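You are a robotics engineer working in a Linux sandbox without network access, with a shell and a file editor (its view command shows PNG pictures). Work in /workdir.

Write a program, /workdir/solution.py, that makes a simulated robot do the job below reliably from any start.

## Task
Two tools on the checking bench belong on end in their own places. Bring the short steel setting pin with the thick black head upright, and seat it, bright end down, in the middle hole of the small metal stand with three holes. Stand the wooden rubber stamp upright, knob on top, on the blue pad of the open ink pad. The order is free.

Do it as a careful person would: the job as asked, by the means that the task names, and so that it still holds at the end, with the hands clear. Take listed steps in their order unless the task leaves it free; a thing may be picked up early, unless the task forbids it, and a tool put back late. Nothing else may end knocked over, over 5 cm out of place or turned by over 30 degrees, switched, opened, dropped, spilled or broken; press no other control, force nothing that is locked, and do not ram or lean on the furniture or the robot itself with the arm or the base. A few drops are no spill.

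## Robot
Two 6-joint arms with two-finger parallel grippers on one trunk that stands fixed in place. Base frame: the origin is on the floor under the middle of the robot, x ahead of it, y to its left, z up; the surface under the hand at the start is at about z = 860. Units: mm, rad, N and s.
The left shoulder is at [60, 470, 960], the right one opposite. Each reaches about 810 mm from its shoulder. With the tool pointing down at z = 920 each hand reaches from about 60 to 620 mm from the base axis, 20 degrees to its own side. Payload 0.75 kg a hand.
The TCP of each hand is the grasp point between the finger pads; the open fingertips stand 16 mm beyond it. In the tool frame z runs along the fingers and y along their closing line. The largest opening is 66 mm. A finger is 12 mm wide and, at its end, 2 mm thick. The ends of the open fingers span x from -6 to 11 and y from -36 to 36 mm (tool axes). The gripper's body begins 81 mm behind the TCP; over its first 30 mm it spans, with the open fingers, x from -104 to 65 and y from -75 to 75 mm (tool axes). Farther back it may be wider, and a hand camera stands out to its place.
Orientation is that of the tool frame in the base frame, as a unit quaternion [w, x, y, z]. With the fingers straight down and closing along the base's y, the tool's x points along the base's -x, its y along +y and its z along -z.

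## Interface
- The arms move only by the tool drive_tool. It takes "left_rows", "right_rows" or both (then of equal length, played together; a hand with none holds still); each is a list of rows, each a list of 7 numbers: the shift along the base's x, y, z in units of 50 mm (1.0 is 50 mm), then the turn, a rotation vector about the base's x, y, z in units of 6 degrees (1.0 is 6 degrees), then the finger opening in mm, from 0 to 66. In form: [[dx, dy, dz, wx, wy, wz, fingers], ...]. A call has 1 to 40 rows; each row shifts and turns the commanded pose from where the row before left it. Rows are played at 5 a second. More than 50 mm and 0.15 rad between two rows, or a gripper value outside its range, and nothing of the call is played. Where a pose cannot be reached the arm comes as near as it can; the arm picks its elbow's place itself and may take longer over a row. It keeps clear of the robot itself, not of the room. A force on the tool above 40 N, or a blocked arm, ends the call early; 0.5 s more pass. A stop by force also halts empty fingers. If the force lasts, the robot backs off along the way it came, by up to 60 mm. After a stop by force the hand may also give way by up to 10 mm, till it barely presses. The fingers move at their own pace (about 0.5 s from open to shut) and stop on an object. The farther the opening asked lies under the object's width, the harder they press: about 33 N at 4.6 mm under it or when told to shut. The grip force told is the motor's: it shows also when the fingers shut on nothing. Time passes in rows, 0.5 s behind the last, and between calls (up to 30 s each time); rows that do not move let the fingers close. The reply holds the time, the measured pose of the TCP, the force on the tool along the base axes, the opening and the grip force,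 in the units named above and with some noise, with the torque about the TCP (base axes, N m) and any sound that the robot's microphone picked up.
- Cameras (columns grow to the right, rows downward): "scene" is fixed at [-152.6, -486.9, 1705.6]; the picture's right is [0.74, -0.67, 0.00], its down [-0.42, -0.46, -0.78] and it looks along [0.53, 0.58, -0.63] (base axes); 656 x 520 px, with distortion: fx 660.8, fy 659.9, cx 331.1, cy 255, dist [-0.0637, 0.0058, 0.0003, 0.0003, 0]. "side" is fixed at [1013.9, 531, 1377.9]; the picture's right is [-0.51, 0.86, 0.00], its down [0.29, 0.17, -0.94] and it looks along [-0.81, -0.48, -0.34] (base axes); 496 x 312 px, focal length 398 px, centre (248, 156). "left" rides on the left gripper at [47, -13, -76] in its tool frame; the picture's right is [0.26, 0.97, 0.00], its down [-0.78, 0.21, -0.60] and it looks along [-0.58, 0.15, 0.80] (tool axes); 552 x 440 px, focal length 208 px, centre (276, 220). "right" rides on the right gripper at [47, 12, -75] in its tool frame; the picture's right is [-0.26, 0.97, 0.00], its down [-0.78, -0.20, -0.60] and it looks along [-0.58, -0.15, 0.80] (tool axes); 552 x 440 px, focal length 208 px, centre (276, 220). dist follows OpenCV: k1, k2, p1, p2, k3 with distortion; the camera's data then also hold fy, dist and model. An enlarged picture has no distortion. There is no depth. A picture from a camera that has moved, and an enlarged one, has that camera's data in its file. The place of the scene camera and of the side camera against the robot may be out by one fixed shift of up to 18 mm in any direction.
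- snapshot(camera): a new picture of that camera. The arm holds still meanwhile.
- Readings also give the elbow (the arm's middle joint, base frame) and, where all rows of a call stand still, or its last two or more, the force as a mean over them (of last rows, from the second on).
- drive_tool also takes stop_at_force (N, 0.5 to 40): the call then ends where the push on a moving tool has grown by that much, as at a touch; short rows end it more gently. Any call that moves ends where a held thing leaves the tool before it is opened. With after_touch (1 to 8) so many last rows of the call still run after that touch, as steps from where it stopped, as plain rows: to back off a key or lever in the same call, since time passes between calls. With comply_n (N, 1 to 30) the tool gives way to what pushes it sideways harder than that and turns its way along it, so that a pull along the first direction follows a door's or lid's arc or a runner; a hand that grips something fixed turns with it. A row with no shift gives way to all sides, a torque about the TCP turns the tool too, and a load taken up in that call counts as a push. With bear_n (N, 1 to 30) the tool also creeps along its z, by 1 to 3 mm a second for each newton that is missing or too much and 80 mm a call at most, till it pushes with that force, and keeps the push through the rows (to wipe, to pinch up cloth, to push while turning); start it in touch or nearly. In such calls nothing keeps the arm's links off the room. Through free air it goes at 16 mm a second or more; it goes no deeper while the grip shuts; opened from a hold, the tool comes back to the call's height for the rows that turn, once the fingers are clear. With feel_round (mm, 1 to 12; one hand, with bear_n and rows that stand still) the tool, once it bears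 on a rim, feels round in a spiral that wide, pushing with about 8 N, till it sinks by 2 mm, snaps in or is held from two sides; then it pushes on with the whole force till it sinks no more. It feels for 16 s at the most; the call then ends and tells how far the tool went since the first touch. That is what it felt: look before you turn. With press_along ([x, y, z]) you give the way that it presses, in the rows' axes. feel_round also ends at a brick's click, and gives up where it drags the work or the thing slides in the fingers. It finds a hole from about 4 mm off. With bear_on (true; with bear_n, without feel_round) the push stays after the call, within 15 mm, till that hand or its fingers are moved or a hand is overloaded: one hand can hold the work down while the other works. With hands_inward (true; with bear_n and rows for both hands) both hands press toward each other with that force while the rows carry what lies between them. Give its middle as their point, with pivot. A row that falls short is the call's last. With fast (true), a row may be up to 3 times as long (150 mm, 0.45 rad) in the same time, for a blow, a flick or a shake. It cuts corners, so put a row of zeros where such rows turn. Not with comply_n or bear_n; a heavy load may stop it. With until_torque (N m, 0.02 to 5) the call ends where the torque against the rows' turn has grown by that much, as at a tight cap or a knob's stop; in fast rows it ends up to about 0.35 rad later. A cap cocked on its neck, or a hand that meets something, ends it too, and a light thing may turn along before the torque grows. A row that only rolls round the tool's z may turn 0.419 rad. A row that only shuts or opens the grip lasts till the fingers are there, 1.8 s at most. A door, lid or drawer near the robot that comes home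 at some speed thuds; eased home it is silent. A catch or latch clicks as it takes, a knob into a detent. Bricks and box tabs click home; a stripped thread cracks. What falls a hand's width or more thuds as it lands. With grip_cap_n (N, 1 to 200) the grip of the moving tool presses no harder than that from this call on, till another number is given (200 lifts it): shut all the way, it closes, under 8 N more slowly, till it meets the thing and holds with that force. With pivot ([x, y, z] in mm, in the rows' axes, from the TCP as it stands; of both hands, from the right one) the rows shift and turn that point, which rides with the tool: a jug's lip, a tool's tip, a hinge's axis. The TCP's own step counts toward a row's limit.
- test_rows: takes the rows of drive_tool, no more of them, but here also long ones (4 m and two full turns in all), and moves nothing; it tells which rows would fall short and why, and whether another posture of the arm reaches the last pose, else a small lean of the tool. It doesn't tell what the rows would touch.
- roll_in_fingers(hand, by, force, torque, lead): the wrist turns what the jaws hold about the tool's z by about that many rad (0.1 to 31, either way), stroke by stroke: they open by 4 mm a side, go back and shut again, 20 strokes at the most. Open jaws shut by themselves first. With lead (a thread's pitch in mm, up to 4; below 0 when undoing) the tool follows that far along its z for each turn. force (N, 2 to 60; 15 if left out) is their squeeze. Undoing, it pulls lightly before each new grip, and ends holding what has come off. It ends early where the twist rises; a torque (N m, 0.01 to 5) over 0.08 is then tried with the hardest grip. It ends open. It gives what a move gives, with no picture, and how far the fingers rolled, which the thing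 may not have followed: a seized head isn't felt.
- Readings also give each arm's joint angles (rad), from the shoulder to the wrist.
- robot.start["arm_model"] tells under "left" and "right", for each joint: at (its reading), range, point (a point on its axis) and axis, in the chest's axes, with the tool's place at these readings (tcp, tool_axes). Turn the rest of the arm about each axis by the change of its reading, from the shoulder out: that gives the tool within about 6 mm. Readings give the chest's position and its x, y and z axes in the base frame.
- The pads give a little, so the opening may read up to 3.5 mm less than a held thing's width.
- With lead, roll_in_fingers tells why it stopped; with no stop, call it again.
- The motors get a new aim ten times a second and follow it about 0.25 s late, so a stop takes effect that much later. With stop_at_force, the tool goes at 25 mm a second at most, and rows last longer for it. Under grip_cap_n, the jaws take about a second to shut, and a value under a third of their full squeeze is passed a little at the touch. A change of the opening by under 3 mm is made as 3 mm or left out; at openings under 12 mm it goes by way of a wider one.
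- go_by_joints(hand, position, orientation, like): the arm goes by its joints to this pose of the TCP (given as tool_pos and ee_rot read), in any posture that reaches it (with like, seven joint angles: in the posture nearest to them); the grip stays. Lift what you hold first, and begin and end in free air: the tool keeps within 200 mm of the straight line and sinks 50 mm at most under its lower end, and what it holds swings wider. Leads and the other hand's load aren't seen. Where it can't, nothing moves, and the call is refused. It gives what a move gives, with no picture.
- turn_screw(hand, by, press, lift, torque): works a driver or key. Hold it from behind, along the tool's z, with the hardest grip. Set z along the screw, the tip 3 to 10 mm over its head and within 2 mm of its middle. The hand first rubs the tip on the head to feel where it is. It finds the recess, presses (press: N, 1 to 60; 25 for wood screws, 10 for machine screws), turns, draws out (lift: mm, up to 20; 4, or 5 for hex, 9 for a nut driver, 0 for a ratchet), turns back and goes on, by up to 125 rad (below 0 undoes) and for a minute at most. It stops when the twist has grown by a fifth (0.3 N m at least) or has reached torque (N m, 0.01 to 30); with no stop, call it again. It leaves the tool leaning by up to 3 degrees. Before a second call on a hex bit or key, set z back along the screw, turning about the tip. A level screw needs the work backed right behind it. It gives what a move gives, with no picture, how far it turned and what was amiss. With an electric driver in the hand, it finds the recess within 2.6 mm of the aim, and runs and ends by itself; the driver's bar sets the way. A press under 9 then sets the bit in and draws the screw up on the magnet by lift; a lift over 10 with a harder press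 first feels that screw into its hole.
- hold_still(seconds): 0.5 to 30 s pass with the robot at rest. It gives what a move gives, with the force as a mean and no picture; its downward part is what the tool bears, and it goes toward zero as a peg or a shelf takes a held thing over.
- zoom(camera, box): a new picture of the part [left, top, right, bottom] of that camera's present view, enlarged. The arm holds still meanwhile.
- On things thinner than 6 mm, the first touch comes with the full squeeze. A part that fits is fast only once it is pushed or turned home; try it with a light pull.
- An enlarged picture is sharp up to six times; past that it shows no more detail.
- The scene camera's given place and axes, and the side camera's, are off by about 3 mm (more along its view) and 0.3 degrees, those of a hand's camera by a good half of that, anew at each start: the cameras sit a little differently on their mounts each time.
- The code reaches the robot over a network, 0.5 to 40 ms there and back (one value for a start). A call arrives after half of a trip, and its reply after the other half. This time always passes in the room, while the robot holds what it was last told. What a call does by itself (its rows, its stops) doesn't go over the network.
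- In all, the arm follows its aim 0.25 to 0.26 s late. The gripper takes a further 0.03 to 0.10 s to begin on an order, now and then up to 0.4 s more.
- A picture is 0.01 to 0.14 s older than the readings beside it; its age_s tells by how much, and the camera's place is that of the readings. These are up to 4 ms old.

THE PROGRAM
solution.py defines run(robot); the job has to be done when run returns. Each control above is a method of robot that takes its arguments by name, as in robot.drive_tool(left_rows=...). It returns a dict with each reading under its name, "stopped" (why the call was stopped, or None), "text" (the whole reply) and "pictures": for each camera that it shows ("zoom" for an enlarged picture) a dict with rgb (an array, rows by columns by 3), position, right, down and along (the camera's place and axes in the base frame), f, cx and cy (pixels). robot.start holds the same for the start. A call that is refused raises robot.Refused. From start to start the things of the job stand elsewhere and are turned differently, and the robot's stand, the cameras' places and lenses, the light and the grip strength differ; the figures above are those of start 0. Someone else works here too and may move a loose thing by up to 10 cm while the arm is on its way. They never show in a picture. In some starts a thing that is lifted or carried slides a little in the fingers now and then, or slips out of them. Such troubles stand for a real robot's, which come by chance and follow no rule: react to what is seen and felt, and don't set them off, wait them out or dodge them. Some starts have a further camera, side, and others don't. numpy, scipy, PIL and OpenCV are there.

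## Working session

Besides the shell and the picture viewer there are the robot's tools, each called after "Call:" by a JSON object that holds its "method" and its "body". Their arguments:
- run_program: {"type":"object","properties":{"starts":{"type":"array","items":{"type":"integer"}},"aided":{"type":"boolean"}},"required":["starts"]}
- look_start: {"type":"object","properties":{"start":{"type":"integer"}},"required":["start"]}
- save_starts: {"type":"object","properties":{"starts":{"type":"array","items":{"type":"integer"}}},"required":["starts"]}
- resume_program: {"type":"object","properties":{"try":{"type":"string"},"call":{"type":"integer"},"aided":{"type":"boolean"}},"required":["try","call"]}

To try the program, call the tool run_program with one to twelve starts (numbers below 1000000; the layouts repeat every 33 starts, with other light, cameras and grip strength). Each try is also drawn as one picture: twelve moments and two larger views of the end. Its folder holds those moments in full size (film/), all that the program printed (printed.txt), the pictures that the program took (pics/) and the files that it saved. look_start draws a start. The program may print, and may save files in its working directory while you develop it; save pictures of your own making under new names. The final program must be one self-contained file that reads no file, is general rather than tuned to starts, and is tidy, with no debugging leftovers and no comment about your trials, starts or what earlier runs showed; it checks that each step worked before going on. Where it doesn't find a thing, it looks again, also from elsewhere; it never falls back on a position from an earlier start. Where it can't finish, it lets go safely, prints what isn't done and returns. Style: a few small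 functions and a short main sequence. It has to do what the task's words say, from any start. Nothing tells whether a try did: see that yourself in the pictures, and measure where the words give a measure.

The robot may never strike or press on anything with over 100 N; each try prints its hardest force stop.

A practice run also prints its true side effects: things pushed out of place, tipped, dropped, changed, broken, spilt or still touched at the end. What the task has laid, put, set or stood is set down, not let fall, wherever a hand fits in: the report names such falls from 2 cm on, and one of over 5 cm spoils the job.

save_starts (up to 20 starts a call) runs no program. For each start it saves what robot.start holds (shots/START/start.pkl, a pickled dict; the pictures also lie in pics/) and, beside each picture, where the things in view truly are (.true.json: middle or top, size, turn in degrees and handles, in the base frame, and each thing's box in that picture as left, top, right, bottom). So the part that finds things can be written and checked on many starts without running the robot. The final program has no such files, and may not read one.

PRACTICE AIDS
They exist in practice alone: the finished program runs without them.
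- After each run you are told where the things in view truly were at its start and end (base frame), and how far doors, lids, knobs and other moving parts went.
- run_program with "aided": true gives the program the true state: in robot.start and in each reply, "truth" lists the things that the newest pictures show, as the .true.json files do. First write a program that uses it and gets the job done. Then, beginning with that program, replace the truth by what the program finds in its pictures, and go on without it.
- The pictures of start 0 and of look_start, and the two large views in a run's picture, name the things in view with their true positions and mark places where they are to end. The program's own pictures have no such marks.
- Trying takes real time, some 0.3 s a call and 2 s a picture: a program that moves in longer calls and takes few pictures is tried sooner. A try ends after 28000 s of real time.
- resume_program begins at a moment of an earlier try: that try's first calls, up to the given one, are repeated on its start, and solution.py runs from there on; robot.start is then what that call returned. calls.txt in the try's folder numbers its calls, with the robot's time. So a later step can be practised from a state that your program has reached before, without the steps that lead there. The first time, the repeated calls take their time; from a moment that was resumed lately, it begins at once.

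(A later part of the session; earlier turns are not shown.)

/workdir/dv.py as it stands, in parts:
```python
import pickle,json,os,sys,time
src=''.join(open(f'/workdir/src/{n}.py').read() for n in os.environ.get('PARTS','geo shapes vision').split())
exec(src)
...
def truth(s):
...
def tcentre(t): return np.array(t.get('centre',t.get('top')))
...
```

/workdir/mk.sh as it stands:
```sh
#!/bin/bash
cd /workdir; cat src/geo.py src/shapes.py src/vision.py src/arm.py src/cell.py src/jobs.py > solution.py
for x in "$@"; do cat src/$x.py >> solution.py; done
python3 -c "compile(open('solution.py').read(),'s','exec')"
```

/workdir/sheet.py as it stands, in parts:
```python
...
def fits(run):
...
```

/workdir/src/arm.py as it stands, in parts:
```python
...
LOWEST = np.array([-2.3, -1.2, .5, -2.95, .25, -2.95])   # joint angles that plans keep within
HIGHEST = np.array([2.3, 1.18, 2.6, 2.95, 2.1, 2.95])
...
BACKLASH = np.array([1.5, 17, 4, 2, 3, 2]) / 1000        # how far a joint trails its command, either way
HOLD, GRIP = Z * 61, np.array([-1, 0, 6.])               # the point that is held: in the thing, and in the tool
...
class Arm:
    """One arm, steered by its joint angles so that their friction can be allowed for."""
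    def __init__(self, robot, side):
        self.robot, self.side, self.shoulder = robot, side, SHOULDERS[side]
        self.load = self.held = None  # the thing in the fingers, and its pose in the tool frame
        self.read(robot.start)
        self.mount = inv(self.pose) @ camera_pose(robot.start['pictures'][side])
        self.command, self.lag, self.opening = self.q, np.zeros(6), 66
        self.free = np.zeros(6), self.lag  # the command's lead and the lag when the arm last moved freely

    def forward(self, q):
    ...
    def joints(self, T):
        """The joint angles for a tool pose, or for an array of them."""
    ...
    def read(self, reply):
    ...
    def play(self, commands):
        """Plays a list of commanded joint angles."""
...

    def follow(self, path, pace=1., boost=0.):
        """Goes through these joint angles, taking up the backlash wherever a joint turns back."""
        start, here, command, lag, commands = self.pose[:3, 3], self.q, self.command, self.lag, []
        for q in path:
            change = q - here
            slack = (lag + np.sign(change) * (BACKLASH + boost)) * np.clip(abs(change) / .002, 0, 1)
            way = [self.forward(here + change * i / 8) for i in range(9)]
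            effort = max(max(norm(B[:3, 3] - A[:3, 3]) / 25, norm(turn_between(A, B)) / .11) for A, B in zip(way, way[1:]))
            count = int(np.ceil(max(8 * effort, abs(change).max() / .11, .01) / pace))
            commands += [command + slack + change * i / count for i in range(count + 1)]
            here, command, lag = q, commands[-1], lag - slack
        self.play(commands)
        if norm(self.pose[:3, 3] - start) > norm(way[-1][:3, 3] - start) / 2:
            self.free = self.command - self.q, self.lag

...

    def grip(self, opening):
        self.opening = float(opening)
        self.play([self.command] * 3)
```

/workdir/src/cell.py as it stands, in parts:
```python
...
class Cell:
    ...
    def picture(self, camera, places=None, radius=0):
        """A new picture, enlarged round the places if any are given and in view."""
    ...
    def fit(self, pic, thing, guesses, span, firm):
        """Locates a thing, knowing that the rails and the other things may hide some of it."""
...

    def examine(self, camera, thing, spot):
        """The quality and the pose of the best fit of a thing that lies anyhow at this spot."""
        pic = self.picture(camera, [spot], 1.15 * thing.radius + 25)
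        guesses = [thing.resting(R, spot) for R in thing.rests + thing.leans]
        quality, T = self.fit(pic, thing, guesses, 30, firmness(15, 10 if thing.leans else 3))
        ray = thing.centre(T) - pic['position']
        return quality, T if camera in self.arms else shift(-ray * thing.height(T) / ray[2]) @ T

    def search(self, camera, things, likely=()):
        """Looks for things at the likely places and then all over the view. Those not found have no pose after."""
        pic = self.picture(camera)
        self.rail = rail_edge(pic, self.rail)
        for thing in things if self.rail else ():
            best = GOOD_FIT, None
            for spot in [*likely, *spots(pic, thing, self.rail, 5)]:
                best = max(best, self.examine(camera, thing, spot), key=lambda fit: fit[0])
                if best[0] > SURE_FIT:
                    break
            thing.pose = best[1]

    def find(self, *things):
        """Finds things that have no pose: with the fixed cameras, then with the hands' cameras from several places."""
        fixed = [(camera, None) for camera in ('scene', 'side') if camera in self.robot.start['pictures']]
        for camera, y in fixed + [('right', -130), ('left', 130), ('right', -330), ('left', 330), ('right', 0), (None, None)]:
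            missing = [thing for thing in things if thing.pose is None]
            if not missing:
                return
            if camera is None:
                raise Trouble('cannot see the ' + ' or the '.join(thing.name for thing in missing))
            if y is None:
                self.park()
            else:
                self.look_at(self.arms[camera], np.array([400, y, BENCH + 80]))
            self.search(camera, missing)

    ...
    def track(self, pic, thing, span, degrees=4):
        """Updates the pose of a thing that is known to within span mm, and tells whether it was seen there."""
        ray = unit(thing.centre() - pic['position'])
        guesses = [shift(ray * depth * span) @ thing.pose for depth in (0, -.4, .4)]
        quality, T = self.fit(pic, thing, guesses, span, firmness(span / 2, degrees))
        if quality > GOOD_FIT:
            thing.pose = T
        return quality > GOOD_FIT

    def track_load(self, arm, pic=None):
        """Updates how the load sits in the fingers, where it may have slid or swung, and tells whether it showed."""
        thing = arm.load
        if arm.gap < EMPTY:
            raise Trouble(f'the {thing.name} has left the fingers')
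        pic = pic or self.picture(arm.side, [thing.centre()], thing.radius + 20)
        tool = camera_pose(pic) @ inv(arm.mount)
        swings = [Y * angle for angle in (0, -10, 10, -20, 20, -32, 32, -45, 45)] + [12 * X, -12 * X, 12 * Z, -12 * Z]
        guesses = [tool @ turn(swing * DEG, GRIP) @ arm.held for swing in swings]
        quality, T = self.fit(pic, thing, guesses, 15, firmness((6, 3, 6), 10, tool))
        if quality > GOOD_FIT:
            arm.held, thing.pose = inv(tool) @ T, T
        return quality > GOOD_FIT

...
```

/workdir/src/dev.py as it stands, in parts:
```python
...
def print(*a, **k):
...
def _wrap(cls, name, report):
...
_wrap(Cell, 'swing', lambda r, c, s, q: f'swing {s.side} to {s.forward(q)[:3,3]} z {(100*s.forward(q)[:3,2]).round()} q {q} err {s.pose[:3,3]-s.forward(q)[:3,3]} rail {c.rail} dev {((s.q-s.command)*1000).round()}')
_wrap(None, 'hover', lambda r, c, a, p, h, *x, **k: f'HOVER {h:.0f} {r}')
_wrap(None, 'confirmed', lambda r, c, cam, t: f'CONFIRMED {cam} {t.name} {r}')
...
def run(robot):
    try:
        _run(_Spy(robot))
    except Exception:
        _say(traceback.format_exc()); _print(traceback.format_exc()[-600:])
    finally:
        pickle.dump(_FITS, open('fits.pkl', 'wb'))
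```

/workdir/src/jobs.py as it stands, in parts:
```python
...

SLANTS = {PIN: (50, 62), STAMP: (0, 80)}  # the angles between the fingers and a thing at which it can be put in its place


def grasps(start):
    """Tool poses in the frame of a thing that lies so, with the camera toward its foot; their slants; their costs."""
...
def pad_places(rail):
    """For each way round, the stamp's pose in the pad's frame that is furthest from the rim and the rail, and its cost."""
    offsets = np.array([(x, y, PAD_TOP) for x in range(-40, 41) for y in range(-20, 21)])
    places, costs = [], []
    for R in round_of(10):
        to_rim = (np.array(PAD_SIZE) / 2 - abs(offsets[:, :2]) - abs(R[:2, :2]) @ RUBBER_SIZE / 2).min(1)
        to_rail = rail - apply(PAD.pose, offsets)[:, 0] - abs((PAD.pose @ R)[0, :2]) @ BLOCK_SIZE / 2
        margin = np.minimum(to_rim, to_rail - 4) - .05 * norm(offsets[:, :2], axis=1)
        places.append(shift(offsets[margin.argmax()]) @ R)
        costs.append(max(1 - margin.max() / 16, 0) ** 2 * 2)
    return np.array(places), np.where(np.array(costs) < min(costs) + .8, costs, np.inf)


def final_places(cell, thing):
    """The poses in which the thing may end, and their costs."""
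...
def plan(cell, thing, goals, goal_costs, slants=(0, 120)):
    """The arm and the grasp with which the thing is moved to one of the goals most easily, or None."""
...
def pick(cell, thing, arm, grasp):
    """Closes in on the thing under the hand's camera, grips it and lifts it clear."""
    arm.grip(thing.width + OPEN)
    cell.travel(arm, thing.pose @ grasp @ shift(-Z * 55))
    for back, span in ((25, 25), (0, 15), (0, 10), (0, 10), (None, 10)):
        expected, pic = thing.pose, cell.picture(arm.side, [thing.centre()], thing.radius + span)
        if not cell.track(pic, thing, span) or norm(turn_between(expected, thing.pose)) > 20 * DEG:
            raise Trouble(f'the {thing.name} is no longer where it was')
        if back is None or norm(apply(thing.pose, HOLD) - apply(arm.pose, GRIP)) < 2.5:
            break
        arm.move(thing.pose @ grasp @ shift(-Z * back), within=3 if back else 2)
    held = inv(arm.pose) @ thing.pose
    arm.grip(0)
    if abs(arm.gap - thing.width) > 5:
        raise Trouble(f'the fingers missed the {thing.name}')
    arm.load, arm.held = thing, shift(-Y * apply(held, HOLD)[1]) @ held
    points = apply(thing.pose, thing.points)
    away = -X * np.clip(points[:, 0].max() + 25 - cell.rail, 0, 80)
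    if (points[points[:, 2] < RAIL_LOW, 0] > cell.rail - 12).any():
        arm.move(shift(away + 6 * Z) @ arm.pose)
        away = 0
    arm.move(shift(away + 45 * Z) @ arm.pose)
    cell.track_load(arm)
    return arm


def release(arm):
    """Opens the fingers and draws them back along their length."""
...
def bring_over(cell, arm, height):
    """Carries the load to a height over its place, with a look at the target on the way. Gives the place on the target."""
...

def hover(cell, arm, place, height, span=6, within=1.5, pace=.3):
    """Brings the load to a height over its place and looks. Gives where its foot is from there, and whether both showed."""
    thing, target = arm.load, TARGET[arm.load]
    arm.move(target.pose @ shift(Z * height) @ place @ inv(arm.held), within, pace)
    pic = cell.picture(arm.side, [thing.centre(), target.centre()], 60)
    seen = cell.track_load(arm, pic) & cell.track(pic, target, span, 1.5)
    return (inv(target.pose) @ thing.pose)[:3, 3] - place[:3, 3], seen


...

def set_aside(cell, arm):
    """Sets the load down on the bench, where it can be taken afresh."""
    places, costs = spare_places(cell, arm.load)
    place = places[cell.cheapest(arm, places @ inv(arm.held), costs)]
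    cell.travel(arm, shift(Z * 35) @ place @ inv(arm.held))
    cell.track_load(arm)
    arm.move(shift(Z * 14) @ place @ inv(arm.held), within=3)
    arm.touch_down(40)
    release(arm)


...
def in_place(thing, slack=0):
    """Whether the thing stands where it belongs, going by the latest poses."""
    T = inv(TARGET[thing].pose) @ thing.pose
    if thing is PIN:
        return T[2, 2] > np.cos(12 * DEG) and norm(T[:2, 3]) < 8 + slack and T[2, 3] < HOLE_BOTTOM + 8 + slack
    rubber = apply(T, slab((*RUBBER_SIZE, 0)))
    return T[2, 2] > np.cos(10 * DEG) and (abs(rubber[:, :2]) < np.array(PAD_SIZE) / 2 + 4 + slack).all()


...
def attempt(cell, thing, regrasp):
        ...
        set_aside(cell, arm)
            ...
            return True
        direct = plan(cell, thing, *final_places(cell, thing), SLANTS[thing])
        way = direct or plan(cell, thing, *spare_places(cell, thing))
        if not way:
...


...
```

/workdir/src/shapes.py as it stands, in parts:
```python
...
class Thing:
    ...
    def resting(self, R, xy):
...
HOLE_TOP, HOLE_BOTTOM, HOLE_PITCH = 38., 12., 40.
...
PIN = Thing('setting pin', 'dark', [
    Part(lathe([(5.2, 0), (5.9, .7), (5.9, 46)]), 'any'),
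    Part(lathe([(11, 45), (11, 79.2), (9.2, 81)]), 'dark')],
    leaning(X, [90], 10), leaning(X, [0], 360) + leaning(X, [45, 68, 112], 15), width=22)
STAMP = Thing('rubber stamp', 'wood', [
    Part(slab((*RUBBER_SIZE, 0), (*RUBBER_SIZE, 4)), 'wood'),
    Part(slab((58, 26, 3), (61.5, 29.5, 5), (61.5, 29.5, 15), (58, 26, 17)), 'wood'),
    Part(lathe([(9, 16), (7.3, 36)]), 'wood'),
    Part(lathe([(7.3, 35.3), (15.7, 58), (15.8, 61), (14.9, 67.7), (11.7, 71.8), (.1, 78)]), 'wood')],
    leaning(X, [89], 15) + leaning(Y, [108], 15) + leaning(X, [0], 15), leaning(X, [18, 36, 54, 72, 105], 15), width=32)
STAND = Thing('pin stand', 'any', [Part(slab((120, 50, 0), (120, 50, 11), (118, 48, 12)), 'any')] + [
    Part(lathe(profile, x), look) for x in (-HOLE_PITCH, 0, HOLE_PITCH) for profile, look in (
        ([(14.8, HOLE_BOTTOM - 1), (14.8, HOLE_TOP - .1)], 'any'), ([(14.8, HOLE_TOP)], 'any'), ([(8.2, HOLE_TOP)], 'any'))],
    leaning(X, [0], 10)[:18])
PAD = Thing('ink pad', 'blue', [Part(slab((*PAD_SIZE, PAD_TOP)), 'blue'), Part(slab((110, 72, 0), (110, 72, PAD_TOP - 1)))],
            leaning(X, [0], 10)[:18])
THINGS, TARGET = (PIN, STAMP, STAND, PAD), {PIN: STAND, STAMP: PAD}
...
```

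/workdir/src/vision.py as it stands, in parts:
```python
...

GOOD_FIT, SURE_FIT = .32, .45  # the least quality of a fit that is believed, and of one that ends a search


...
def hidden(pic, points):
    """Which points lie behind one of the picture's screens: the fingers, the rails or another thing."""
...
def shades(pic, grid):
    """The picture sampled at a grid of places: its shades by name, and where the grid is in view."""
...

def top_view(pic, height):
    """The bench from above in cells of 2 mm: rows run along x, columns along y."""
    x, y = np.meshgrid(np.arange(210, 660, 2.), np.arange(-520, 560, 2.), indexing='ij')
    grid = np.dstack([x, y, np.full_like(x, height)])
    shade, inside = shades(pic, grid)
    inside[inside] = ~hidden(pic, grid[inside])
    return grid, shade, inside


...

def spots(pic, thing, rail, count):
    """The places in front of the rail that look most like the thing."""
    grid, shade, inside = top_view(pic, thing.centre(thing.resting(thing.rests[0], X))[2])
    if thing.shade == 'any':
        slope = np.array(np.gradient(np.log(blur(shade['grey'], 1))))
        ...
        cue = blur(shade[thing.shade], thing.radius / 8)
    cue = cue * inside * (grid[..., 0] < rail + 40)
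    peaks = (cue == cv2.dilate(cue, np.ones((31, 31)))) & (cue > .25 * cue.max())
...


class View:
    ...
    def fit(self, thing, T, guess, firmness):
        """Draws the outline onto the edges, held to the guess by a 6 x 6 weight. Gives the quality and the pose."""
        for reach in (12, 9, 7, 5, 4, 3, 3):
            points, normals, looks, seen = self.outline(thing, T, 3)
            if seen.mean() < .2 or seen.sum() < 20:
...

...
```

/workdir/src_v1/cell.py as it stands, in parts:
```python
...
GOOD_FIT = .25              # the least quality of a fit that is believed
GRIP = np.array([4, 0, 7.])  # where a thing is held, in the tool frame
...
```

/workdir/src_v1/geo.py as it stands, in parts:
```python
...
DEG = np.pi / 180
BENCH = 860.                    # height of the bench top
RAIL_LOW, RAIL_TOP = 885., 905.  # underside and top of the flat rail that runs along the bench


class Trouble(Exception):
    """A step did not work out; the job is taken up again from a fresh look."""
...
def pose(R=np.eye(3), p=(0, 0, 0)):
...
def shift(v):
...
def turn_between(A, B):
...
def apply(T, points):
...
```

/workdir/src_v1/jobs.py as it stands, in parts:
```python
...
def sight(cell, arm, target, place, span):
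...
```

View /workdir/v/a.jpg

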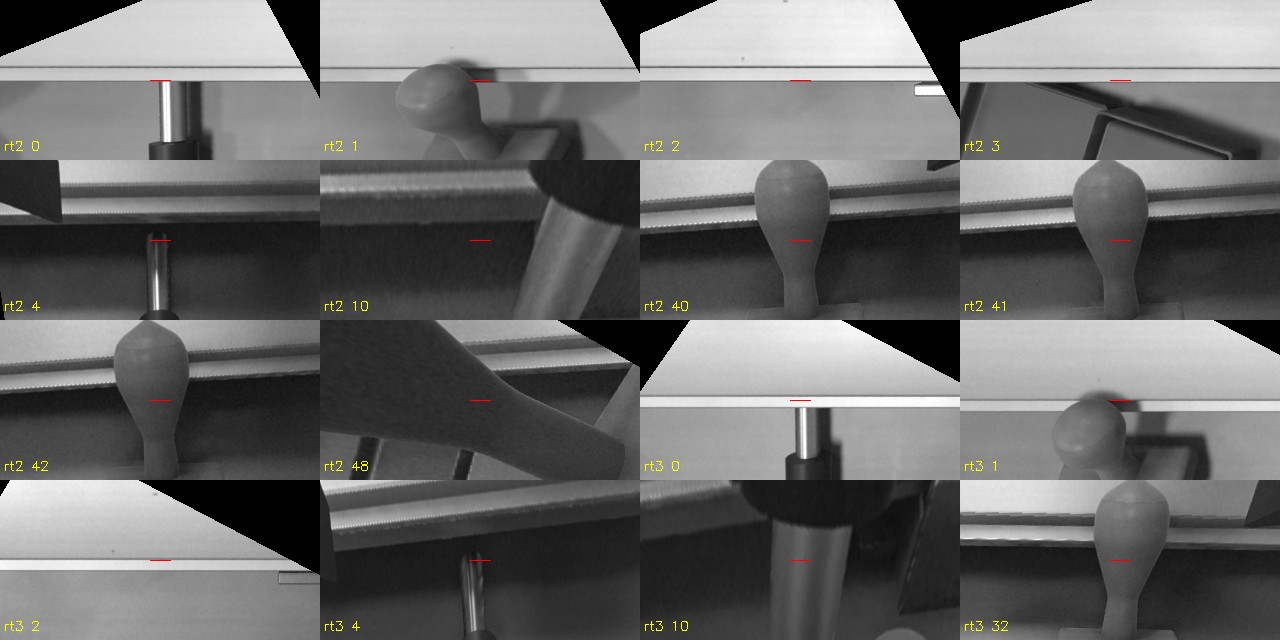

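```bash
cd /workdir && cat > ed.py <<'E'
def sub(f,a,b):
    f='/workdir/src/'+f+'.py'; s=open(f).read(); assert s.count(a)==1,(f,a,s.count(a)); open(f,'w').write(s.replace(a,b))
def between(f,a,b,new):
    f='/workdir/src/'+f+'.py'; s=open(f).read(); assert s.count(a)==1,(f,a,s.count(a)); i=s.index(a); j=s.index(b,i+1) if b else len(s); open(f,'w').write(s[:i]+new+s[j:])
E
python3 - <<'E'
from ed import *
sub('geo','''BENCH = 860.                    # height of the bench top
RAIL_LOW, RAIL_TOP = 885., 905.  # underside and top of the flat rail that runs along the bench
''','''BENCH = 860.                                     # height of the bench top
RAIL_LOW, RAIL_LIP, RAIL_TOP = 885., 898., 905.  # underside, front edge and top of the flat rail along the bench
''')
between('vision','def top_view','def spots','''def flat_view(pic, grid):
    """The shades at a grid of places, and which of these are in sight."""
    shade, inside = shades(pic, grid)
    inside[inside] = ~hidden(pic, grid[inside])
    return shade, inside


def rail_edge(pic, place, depth, width, share):
    """The x of the first rise in brightness round a place that runs along y and has a share of the strongest, or None."""
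    x, y = np.meshgrid(np.arange(-depth, depth, 1.), np.linspace(-width, width, 80), indexing='ij')
    rises = []
    for skew in np.arange(-4, 5) * .03:
        shade, inside = flat_view(pic, place + np.dstack([x + skew * y, y, 0 * x]))
        steps = zip(np.log(shade['grey'][4:] / shade['grey'][:-4]), inside[4:] & inside[:-4])
        rises.append(np.array([np.median(row[seen]) if seen.sum() > 25 else 0 for row, seen in steps]))
    rise = max(rises, key=max)
    strong = np.flatnonzero(rise > max(.08, share * rise.max()))
    return place[0] + x[strong[0] + rise[strong[0]:strong[0] + 6].argmax(), 0] + 2 if len(strong) else None


''')
sub('vision','''    grid, shade, inside = top_view(pic, thing.centre(thing.resting(thing.rests[0], X))[2])
''','''    x, y = np.meshgrid(np.arange(210, 660, 2.), np.arange(-520, 560, 2.), indexing='ij')
    grid = np.dstack([x, y, np.full_like(x, thing.centre(thing.resting(thing.rests[0], X))[2])])
    shade, inside = flat_view(pic, grid)
''')
sub('vision','(grid[..., 0] < rail + 40)','(x < rail + 40)')
sub('vision','''GOOD_FIT, SURE_FIT = .32, .45  # the least quality of a fit that is believed, and of one that ends a search
''','''GOOD_FIT = {PIN: .35, STAND: .35, STAMP: .24, PAD: .28}  # the least quality of a fit that is believed
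SURE_FIT = .45                                           # the quality that ends a search
''')
sub('vision','''        for reach in (12, 9, 7, 5, 4, 3, 3):
''','''        if thing is PIN:  # its roll does not show, and must not drift
            firmness = firmness + 1e6 * np.outer(*[np.append(0 * Z, guess[:3, 2])] * 2)
        for reach in (12, 9, 7, 5, 4, 3, 3):
''')
between('arm','    def follow(','    def grip(','''    def follow(self, path, pace=1.):
        """Goes through these joint angles, taking up the backlash wherever a joint turns back."""
        start, here, command, lag, commands = self.pose[:3, 3], self.q, self.command, self.lag, []
        for q in path:
            change = q - here
            slack = (lag + np.sign(change) * BACKLASH) * np.clip(abs(change) / .002, 0, 1)
            way = [self.forward(here + change * i / 8) for i in range(9)]
            effort = max(max(norm(B[:3, 3] - A[:3, 3]) / 25, norm(turn_between(A, B)) / .11) for A, B in zip(way, way[1:]))
            count = int(np.ceil(max(8 * effort, abs(change).max() / .11, .01) / pace))
            commands += [command + slack + change * i / count for i in range(count + 1)]
            here, command, lag = q, commands[-1], lag - slack
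        self.play(commands)
        if norm(self.pose[:3, 3] - start) > norm(way[-1][:3, 3] - start) / 2:
            self.lead = self.command - self.q + self.lag

    def move(self, T, pace=.25):
        q = self.joints(T)
        if (q < LOWEST - .12).any() or (q > HIGHEST + .06).any() or abs(q - self.q).max() > 1.2:
            raise Trouble(f'the {self.side} arm cannot reach on from here')
        self.follow([q], pace)

    def ease(self):
        """Takes back what was commanded in vain against an obstacle."""
        self.play([self.q + self.lead])
        self.lag = np.zeros(6)

    def touch_down(self, reach):
        """Sinks in small steps until the load bears on something, and tells whether it did within reach."""
        start, heights = self.pose, [self.pose[2, 3]]
        while heights[-1] > heights[0] - reach and len(heights) < reach:
            self.move(shift(Z * (heights[-1] - 3 - heights[0])) @ start)
            heights.append(self.pose[2, 3])
            if len(heights) > 3 and heights[-4] - heights[-1] < 3:
                self.ease()
                return True
        return False

''')
sub('arm','''        self.command, self.lag, self.opening = self.q, np.zeros(6), 66
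        self.free = np.zeros(6), self.lag  # the command's lead and the lag when the arm last moved freely
''','''        self.command, self.opening = self.q, 66
        self.lead = self.lag = np.zeros(6)  # what the command is ahead by to bear the weight, and the joints behind by friction
''')
between('cell','    def examine(','    def find(','''    def examine(self, camera, thing, spot):
        """The quality and the pose of the best fit of a thing that lies anyhow at this spot."""
        pic = self.picture(camera, [spot], 1.15 * thing.radius + 25)
        guesses = [thing.resting(R, spot) for R in thing.rests + thing.leans]
        quality, T = self.fit(pic, thing, guesses, 30, firmness(15, 10 if thing.leans else 3))
        centre, height = thing.centre(T), thing.height(T)
        if camera not in self.arms:  # from afar, the bench tells the distance better than the size does
            ray = centre - pic['position']
            return quality, shift(-ray * height / ray[2]) @ T
        if quality > GOOD_FIT[thing]:
            self.rail = rail_edge(pic, np.array([self.rail, centre[1], RAIL_LIP + min(height, 5)]), 26, 80, .6) or self.rail
        return quality, T

    def search(self, camera, things, likely=()):
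        """Looks for things at the likely places and then all over the view. Those not found have no pose after."""
        pic = self.picture(camera)
        self.rail = self.rail or rail_edge(pic, np.array([530, 0, RAIL_LIP]), 130, 350, 0)
        for thing in things if self.rail else ():
            best = GOOD_FIT[thing], None
            for spot in [*likely, *spots(pic, thing, self.rail, 5)]:
                best = max(best, self.examine(camera, thing, spot), key=lambda fit: fit[0])
                if best[0] > SURE_FIT:
                    break
            thing.pose = best[1]

''')
s=open('src/cell.py').read()
s=s.replace("quality > GOOD_FIT:","quality > GOOD_FIT[thing]:").replace("return quality > GOOD_FIT\n","return quality > GOOD_FIT[thing]\n")
s=s.replace("""        swings = [Y * angle for angle in (0, -10, 10, -20, 20, -32, 32, -45, 45)] + [12 * X, -12 * X, 12 * Z, -12 * Z]
""","""        swings = [Y * angle for angle in (0, -10, 10, -20, 20, -32, 32, -45, 45)]
        swings += [12 * X, -12 * X, 12 * Z, -12 * Z] if thing is STAMP else []
""")
open('src/cell.py','w').write(s)
sub('jobs','''SLANTS = {PIN: (50, 62), STAMP: (0, 80)}  # the angles between the fingers and a thing at which it can be put in its place


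''','')
sub('jobs','''        margin = np.minimum(to_rim, to_rail - 4) - .05 * norm(offsets[:, :2], axis=1)
''','''        margin = np.minimum(to_rim, to_rail - 4) + 3 * np.minimum(to_rim - 1, 0) - .05 * norm(offsets[:, :2], axis=1)
''')
between('jobs','    for back, span in ((25','    held = inv','''    for back, span in ((25, 25), (8, 15), (0, 10), (0, 10), (0, 10), (0, 10), (None, 10)):
        expected, pic = thing.pose, cell.picture(arm.side, [thing.centre()], thing.radius + span)
        if not cell.track(pic, thing, span) or norm(turn_between(expected, thing.pose)) > 20 * DEG:
            raise Trouble(f'the {thing.name} is no longer where it was')
        if back is None or norm((apply(inv(arm.pose) @ thing.pose, HOLD) - GRIP) / (2.5, 3, 3)) < 1:
            break
        arm.move(thing.pose @ grasp @ shift(-Z * back))
''')
between('jobs','def hover(','def set_aside','''def sight(cell, arm, place, span=6):
    """Looks at the load and its target. Gives where its foot is from its place, and whether both showed."""
    thing, target = arm.load, TARGET[arm.load]
    pic = cell.picture(arm.side, [thing.centre(), target.centre()], 60)
    seen = cell.track_load(arm, pic) & cell.track(pic, target, span, 1.5)
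    return (inv(target.pose) @ thing.pose)[:3, 3] - place[:3, 3], seen


def hover(arm, place, height):
    arm.move(TARGET[arm.load].pose @ shift(Z * height) @ place @ inv(arm.held), pace=.15)


def sink_into_hole(cell, arm, place):
    """Lowers the pin step by step, steering its tip over the hole. Tells whether it went in."""
    depth, heights = HOLE_TOP - HOLE_BOTTOM, []
    while len(heights) < 3 or heights[-3] - heights[-1] > 1.5:
        offset, seen = sight(cell, arm, place, 6 if heights else 15)
        if not seen:
            raise Trouble('lost sight of the pin or its stand')
        heights.append(offset[2] - depth)
        if heights[-1] < -5:
            return norm(offset[:2]) < 6
        hover(arm, place, offset[2] - max(heights[-1] / 2, 3.5))
    arm.ease()
    return False


def insert_pin(cell, arm):
    place = bring_over(cell, arm, HOLE_TOP + 12)
    for _ in range(4):
        if sink_into_hole(cell, arm, place):
            hover(arm, place, 6)
            if arm.touch_down(15) and sight(cell, arm, place)[0][2] < 8:
                return release(arm)
        hover(arm, place, HOLE_TOP)
    raise Trouble('the pin does not go into the hole')


def set_stamp(cell, arm):
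    place = bring_over(cell, arm, 45)
    for _ in range(3):
        for height in (25, 12):
            sight(cell, arm, place, 10)
            hover(arm, place, height)
        landed = arm.touch_down(32)
        offset, seen = sight(cell, arm, place)
        if landed and offset[2] < 12 and STAMP.pose[2, 2] > np.cos(12 * DEG) and (not seen or norm(offset[:2]) < 4):
            return release(arm)
        hover(arm, place, max(offset[2], 10) + 25)
    raise Trouble('the stamp does not come to stand on the pad')


''')
sub('jobs',"arm.move(shift(Z * 14) @ place @ inv(arm.held), within=3)","arm.move(shift(Z * 14) @ place @ inv(arm.held))")
sub('jobs',"/ 2 + 4 + slack","/ 2 + 2.5 + slack")
sub('jobs','''        direct = plan(cell, thing, *final_places(cell, thing), SLANTS[thing])
''','''        places, costs = final_places(cell, thing)
        direct = plan(cell, thing, places, costs, (50, 62) if thing is PIN else (0, 80) if costs.min() < .2 else (0, 55))
''')
sub('dev',"_wrap(None, 'hover', lambda r, c, a, p, h, *x, **k: f'HOVER {h:.0f} {r}')","_wrap(None, 'sight', lambda r, *x, **k: f'SIGHT {r}')\n_wrap(None, 'rail_edge', lambda r, *x, **k: f'RAIL {r}')\n_PLAYS = []\n_play = Arm.play\ndef _p(s, c):\n    q0, c0 = s.q, s.command\n    _play(s, c); _PLAYS.append((s.side, q0, c0, np.array(c), s.q, bool(s.load)))\nArm.play = _p")
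sub('dev',"        pickle.dump(_FITS, open('fits.pkl', 'wb'))","        pickle.dump(_FITS, open('fits.pkl', 'wb')); pickle.dump(_PLAYS, open('plays.pkl', 'wb'))")
E
./mk.sh dev; export OMP_NUM_THREADS=1; cat > t15.py <<'E'
from sheet import *
for s in S:
    st=start(s); tr=truth(s); out=[]
    for c in ('scene','side'):
        if c in st['pictures']:
            t0=time.time(); r=rail_edge({**st['pictures'][c],'screens':[]},np.array([530,0,RAIL_LIP]),130,350,0); out.append(r and r-(tr['pin stand']['centre'][0]+83))
    print(s,out,end='; ')
print(time.time()-t0)
for run,rail in (('017_start2',513),('017_start3',563)):
  for i,f in enumerate(fits(run)):
    if f['who']!='examine' or f['q']<.4: continue
    pic,th,T=f['pic'],f['thing'],f['T']; pic['screens']=pic['screens'][:1] if len(pic['screens'][0][0])==4 else []
    c=th.centre(T); dx=c[0]-tcentre(f['truth'].get(th.name))[0]
    print(i,th.name,[(lambda r: r and round(r-rail-dx,1))(rail_edge(pic,np.array([rail+d,c[1],RAIL_LIP+min(th.height(T),5)]),26,80,.6)) for d in (-14,0,14)])
E
python3 t15.py
```

```text
0 [np.float64(10.0), np.float64(8.0)]; 2 [np.float64(-8.0), np.float64(-15.0)]; 3 [np.float64(-12.0), np.float64(-18.0)]; 4 [np.float64(-14.0), np.float64(-9.0)]; 6 [np.float64(-12.0), np.float64(-15.0)]; 8 [np.float64(0.0), np.float64(0.0)]; 9 [np.float64(-1.0), np.float64(-2.0)]; 10 [np.float64(4.0), np.float64(5.0)]; 11 [np.float64(-13.0), np.float64(-15.0)]; 12 [np.float64(8.0), np.float64(0.0)]; 13 [np.float64(5.0), np.float64(-1.0)]; 14 [np.float64(7.0), np.float64(4.0)]; 15 [np.float64(8.0), np.float64(6.0)]; 16 [np.float64(8.0), np.float64(3.0)]; 17 [np.float64(8.0), np.float64(9.0)]; 18 [np.float64(-6.0), np.float64(-14.0)]; 19 [np.float64(15.0), np.float64(7.0)]; 20 [np.float64(-13.0), np.float64(-5.0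)]; 22 [np.float64(2.0), np.float64(-3.0)]; 23 [np.float64(9.0), np.float64(7.0)]; 25 [np.float64(-7.0), np.float64(-13.0)]; 26 [np.float64(5.0), np.float64(-4.0)]; 27 [np.float64(8.0), np.float64(8.0)]; 28 [np.float64(-6.0), np.float64(-15.0)]; 29 [np.float64(-13.0), np.float64(-14.0)]; 30 [np.float64(6.0), np.float64(-8.0)]; 32 [np.float64(-11.0), np.float64(-22.0)]; 0.11557197570800781
0 setting pin [np.float64(1.5), np.float64(1.5), np.float64(1.5)]
1 rubber stamp [np.float64(1.6), np.float64(1.6), np.float64(1.6)]
2 pin stand [np.float64(1.3), np.float64(1.3), np.float64(1.3)]
3 ink pad [np.float64(1.6), np.float64(1.6), np.float64(1.6)]
4 setting pin [np.float64(0.4), np.float64(0.4), np.float64(0.4)]
10 pin stand [np.float64(-13.1), np.float64(-13.1), np.float64(0.9)]
40 rubber stamp [np.float64(-0.1), np.float64(-0.1), np.float64(-0.1)]
41 rubber stamp [np.float64(-0.4), np.float64(-0.4), np.float64(-0.4)]
42 rubber stamp [np.float64(-0.7), np.float64(0.3), np.float64(0.3)]
48 ink pad [np.float64(6.3), np.float64(6.3), np.float64(6.3)]
0 setting pin [np.float64(1.4), np.float64(1.4), np.float64(8.4)]
1 rubber stamp [np.float64(-0.8), np.float64(-0.8), np.float64(6.2)]
2 pin stand [np.float64(-0.0), np.float64(-0.0), np.float64(-0.0)]
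3 ink pad [None, None, None]
4 setting pin [np.float64(-5.0), np.float64(-5.0), np.float64(-5.0)]
10 pin stand [np.float64(-7.3), np.float64(8.7), np.float64(8.7)]
32 rubber stamp [np.float64(-2.2), np.float64(-2.2), np.float64(-2.2)]
37 ink pad [None, None, None]
```

```bash
cd /workdir && python3 - <<'E'
from ed import *
sub('cell',"        if quality > GOOD_FIT[thing]:\n            self.rail =","        if quality > GOOD_FIT[thing] and apply(T, thing.points)[:, 0].max() > self.rail - 40:\n            self.rail =")
E
./mk.sh dev
```

```text
(no output)
```

Call:
{"method": "run_program", "body": {"starts": [30,15,12,9], "aided": true}}

```text
start 30: the program ran to its end; ended at 603 s after 503 calls; force stops 0; side effects: none; picture: runs/018_start30/film.png
truly, at the start (base frame, mm): setting pin middle [484.0, -69.0, 871.0], turned -89.0 degrees; middle pin stand hole top [430.0, -220.0, 872.0], turned -90.0 degrees; rubber stamp middle [485.0, 77.0, 895.0], turned -72.0 degrees; ink pad top [522.0, 168.0, 874.0], turned -167.0 degrees; left battery catch middle [650.0, -558.0, 1077.0], turned to 0.0 degrees (shut 0.0, open 50.0); battery pack middle [650.0, -590.0, 1096.0], turned -90.0 degrees; right battery catch middle [650.0, -622.0, 1077.0], turned to 0.0 degrees (shut 0.0, open 50.0); pin stand middle [430.0, -220.0, 879.0], turned -90.0 degrees; scanner tool head middle [649.0, -592.0, 965.0], turned -90.0 degrees; left bench drawer middle [398.0, 397.0, 741.0], slid to 0.0 (shut 0.0, open 360.0)
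truly, at the end (base frame, mm): setting pin middle [428.0, -219.0, 912.0], turned 79.0 degrees; middle pin stand hole top [428.0, -220.0, 872.0], turned -90.0 degrees; rubber stamp middle [490.0, 175.0, 913.0], turned 102.0 degrees; ink pad top [508.0, 177.0, 874.0], turned -168.0 degrees; left battery catch middle [650.0, -558.0, 1077.0], turned to 0.0 degrees (shut 0.0, open 50.0); battery pack middle [650.0, -590.0, 1096.0], turned -90.0 degrees; right battery catch middle [650.0, -622.0, 1077.0], turned to 0.0 degrees (shut 0.0, open 50.0); pin stand middle [428.0, -220.0, 879.0], turned -90.0 degrees; scanner tool head middle [649.0, -592.0, 965.0], turned -90.0 degrees; left bench drawer middle [398.0, 397.0, 741.0], slid to 0.0 (shut 0.0, open 360.0)
truly, parts that move: left battery catch turns from 0 (shut) to 50 (open) degrees: 0 at the start, 0 to 0 on the way, 0 at the end; right battery catch turns from 0 (shut) to 50 (open) degrees: 0 at the start, 0 to 0 on the way, 0 at the end; left bench drawer slides from 0 (shut) to 360 (open) mm: 0 at the start, 0 to 0 on the way, 0 at the end; middle bench drawer slides from 0 (shut) to 360 (open) mm: 0 at the start, 0 to 0 on the way, 0 at the end; scanner switch slides from 0 (shut) to 16 (open) mm: 0 at the start, 0 to 0 on the way, 0 at the end
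the stamp does not come to stand on the pad
the stamp does not come to stand on the pad
the stamp does not come to stand on the pad
the rubber stamp is no longer where it was

start 15: the program ran to its end; ended at 184 s after 145 calls; force stops 0; side effects: none; picture: runs/018_start15/film.png
truly, at the start (base frame, mm): setting pin middle [484.0, -119.0, 871.0], turned -89.0 degrees; middle pin stand hole top [430.0, -270.0, 872.0], turned -90.0 degrees; rubber stamp middle [492.0, 20.0, 897.0], turned -90.0 degrees; ink pad top [490.0, 211.0, 874.0], turned 110.0 degrees; pin stand middle [430.0, -270.0, 879.0], turned -90.0 degrees; ink pad middle [456.0, 199.0, 868.0], turned 110.0 degrees; left bench drawer middle [398.0, 347.0, 741.0], slid to 0.0 (shut 0.0, open 360.0)
truly, at the end (base frame, mm): setting pin middle [431.0, -268.0, 912.0], turned 66.0 degrees; middle pin stand hole top [431.0, -270.0, 872.0], turned -90.0 degrees; rubber stamp middle [489.0, 217.0, 913.0], turned -91.0 degrees; ink pad top [490.0, 211.0, 874.0], turned 110.0 degrees; pin stand middle [431.0, -270.0, 879.0], turned -90.0 degrees; left battery catch middle [650.0, -609.0, 1077.0], turned to 0.0 degrees (shut 0.0, open 50.0); battery pack middle [650.0, -640.0, 1096.0], turned -90.0 degrees; right battery catch middle [650.0, -672.0, 1077.0], turned to 0.0 degrees (shut 0.0, open 50.0); ink pad middle [456.0, 199.0, 868.0], turned 110.0 degrees
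truly, parts that move: left bench drawer slides from 0 (shut) to 360 (open) mm: 0 at the start, 0 to 0 on the way, 0 at the end; middle bench drawer slides from 0 (shut) to 360 (open) mm: 0 at the start, 0 to 0 on the way, 0 at the end; left battery catch turns from 0 (shut) to 50 (open) degrees: 0 at the start, 0 to 0 on the way, 0 at the end; scanner switch slides from 0 (shut) to 16 (open) mm: 0 at the start, 0 to 0 on the way, 0 at the end; right battery catch turns from 0 (shut) to 50 (open) degrees: 0 at the start, 0 to 0 on the way, 0 at the end
the left arm cannot reach on from here
the left arm cannot reach on from here
the left arm cannot reach on from here

start 12: the program ran to its end; ended at 176 s after 150 calls; force stops 0; side effects: none; picture: runs/018_start12/film.png
truly, at the start (base frame, mm): setting pin middle [484.0, -119.0, 871.0], turned -89.0 degrees; middle pin stand hole top [430.0, -270.0, 872.0], turned -90.0 degrees; rubber stamp middle [480.0, 19.0, 893.0], turned -91.0 degrees; ink pad top [332.0, 78.0, 874.0], turned -104.0 degrees; pin stand middle [430.0, -270.0, 879.0], turned -90.0 degrees; ink pad middle [367.0, 70.0, 868.0], turned -104.0 degrees; left bench drawer middle [398.0, 347.0, 741.0], slid to 0.0 (shut 0.0, open 360.0)
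truly, at the end (base frame, mm): setting pin middle [426.0, -270.0, 912.0], turned 64.0 degrees; middle pin stand hole top [426.0, -270.0, 872.0], turned -90.0 degrees; rubber stamp middle [339.0, 84.0, 913.0], turned -103.0 degrees; ink pad top [332.0, 78.0, 874.0], turned -104.0 degrees; pin stand middle [426.0, -270.0, 879.0], turned -90.0 degrees; left battery catch middle [650.0, -609.0, 1077.0], turned to 0.0 degrees (shut 0.0, open 50.0); battery pack middle [650.0, -640.0, 1096.0], turned -90.0 degrees; right battery catch middle [650.0, -672.0, 1077.0], turned to 0.0 degrees (shut 0.0, open 50.0); scanner switch middle [614.0, -632.0, 905.0], slid to 0.0 (shut 0.0, open 16.0); left bench drawer middle [398.0, 347.0, 741.0], slid to 0.0 (shut 0.0, open 360.0); scanner tool head middle [649.0, -642.0, 965.0], turned -90.0 degrees
truly, parts that move: left bench drawer slides from 0 (shut) to 360 (open) mm: 0 at the start, 0 to 0 on the way, 0 at the end; middle bench drawer slides from 0 (shut) to 360 (open) mm: 0 at the start, 0 to 0 on the way, 0 at the end; left battery catch turns from 0 (shut) to 50 (open) degrees: 0 at the start, 0 to 0 on the way, 0 at the end; scanner switch slides from 0 (shut) to 16 (open) mm: 0 at the start, 0 to 0 on the way, 0 at the end; right battery catch turns from 0 (shut) to 50 (open) degrees: 0 at the start, 0 to 0 on the way, 0 at the end
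the pin does not go into the hole

start 9: the program ran to its end; ended at 175 s after 160 calls; force stops 0; side effects: none; picture: runs/018_start9/film.png
truly, at the start (base frame, mm): setting pin middle [534.0, -69.0, 871.0], turned -89.0 degrees; middle pin stand hole top [480.0, -220.0, 872.0], turned -90.0 degrees; rubber stamp middle [524.0, 51.0, 899.0], turned 171.0 degrees; ink pad top [526.0, 133.0, 874.0], turned 75.0 degrees; pin stand middle [480.0, -220.0, 879.0], turned -90.0 degrees; left bench drawer middle [448.0, 397.0, 741.0], slid to 0.0 (shut 0.0, open 360.0)
truly, at the end (base frame, mm): setting pin middle [480.0, -221.0, 912.0], turned 81.0 degrees; middle pin stand hole top [479.0, -220.0, 872.0], turned -90.0 degrees; rubber stamp middle [518.0, 130.0, 913.0], turned -105.0 degrees; ink pad top [526.0, 133.0, 874.0], turned 75.0 degrees; left battery catch middle [700.0, -559.0, 1077.0], turned to 0.0 degrees (shut 0.0, open 50.0); pin stand middle [479.0, -220.0, 879.0], turned -90.0 degrees; battery pack middle [700.0, -590.0, 1096.0], turned -90.0 degrees; right battery catch middle [700.0, -622.0, 1077.0], turned to 0.0 degrees (shut 0.0, open 50.0); left bench drawer middle [448.0, 397.0, 741.0], slid to 0.0 (shut 0.0, open 360.0)
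truly, parts that move: left bench drawer slides from 0 (shut) to 360 (open) mm: 0 at the start, 0 to 0 on the way, 0 at the end; middle bench drawer slides from 0 (shut) to 360 (open) mm: 0 at the start, 0 to 0 on the way, 0 at the end; right bench drawer slides from 0 (shut) to 360 (open) mm: 0 at the start, 0 to 0 on the way, 0 at the end; scanner switch slides from 0 (shut) to 16 (open) mm: 0 at the start, 0 to 0 on the way, 0 at the end; left battery catch turns from 0 (shut) to 50 (open) degrees: 0 at the start, 0 to 0 on the way, 0 at the end; right battery catch turns from 0 (shut) to 50 (open) degrees: 0 at the start, 0 to 0 on the way, 0 at the end
no hand can take the setting pin as it lies
no hand can take the setting pin as it lies
no hand can take the setting pin as it lies
no hand can take the setting pin as it lies
no hand can take the setting pin as it lies
no hand can take the setting pin as it lies
```

```bash
cd /workdir && ls && ls runs | tail -20 && cat mk.sh lg.sh && wc -l src/*.py
```

```text
arm0.py
base.py
dv.py
ed.py
exp.py
lg.sh
mk.sh
mont.py
pics
runs
shapefit.py
sheet.py
shots
solution.py
solution_011.py.bak
src
src_v1
start0
summ.py
t1.py
t10.py
t11.py
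t12.py
t13.py
t14.py
t15.py
t2.py
t3.py
t4.py
t5.py
t6.py
t7.py
t8.py
t9.py
tile.py
v
vis0.py
005_start0
006_start0
007_start0
007_start2
008_start0
008_start2
009_start2
010_start2
011_start2
012_start2
013_start2
014_start2
015_start2
016_start2
017_start2
017_start3
018_start12
018_start15
018_start30
018_start9
#!/bin/bash
cd /workdir; cat src/geo.py src/shapes.py src/vision.py src/arm.py src/cell.py src/jobs.py > solution.py
for x in "$@"; do cat src/$x.py >> solution.py; done
python3 -c "compile(open('solution.py').read(),'s','exec')"
#!/bin/bash
# compact log
sed -E 's/ +/ /g; s/\[ /[/g; s/ \]/]/g; s/\.0([],])/\1/g; s/np\.(True|False)_/\1/; s/array//; s/ gap [0-9.]+ dev/ dev/; s/ rail / r/; s/(left|right) to //; s/ moved [^d]*deg//' runs/$1/log.txt | cut -c1-${2:-170}
  109 src/arm.py
  179 src/cell.py
   63 src/dev.py
   31 src/exp.py
   55 src/geo.py
  265 src/jobs.py
  104 src/shapes.py
  211 src/vision.py
 1017 total
```

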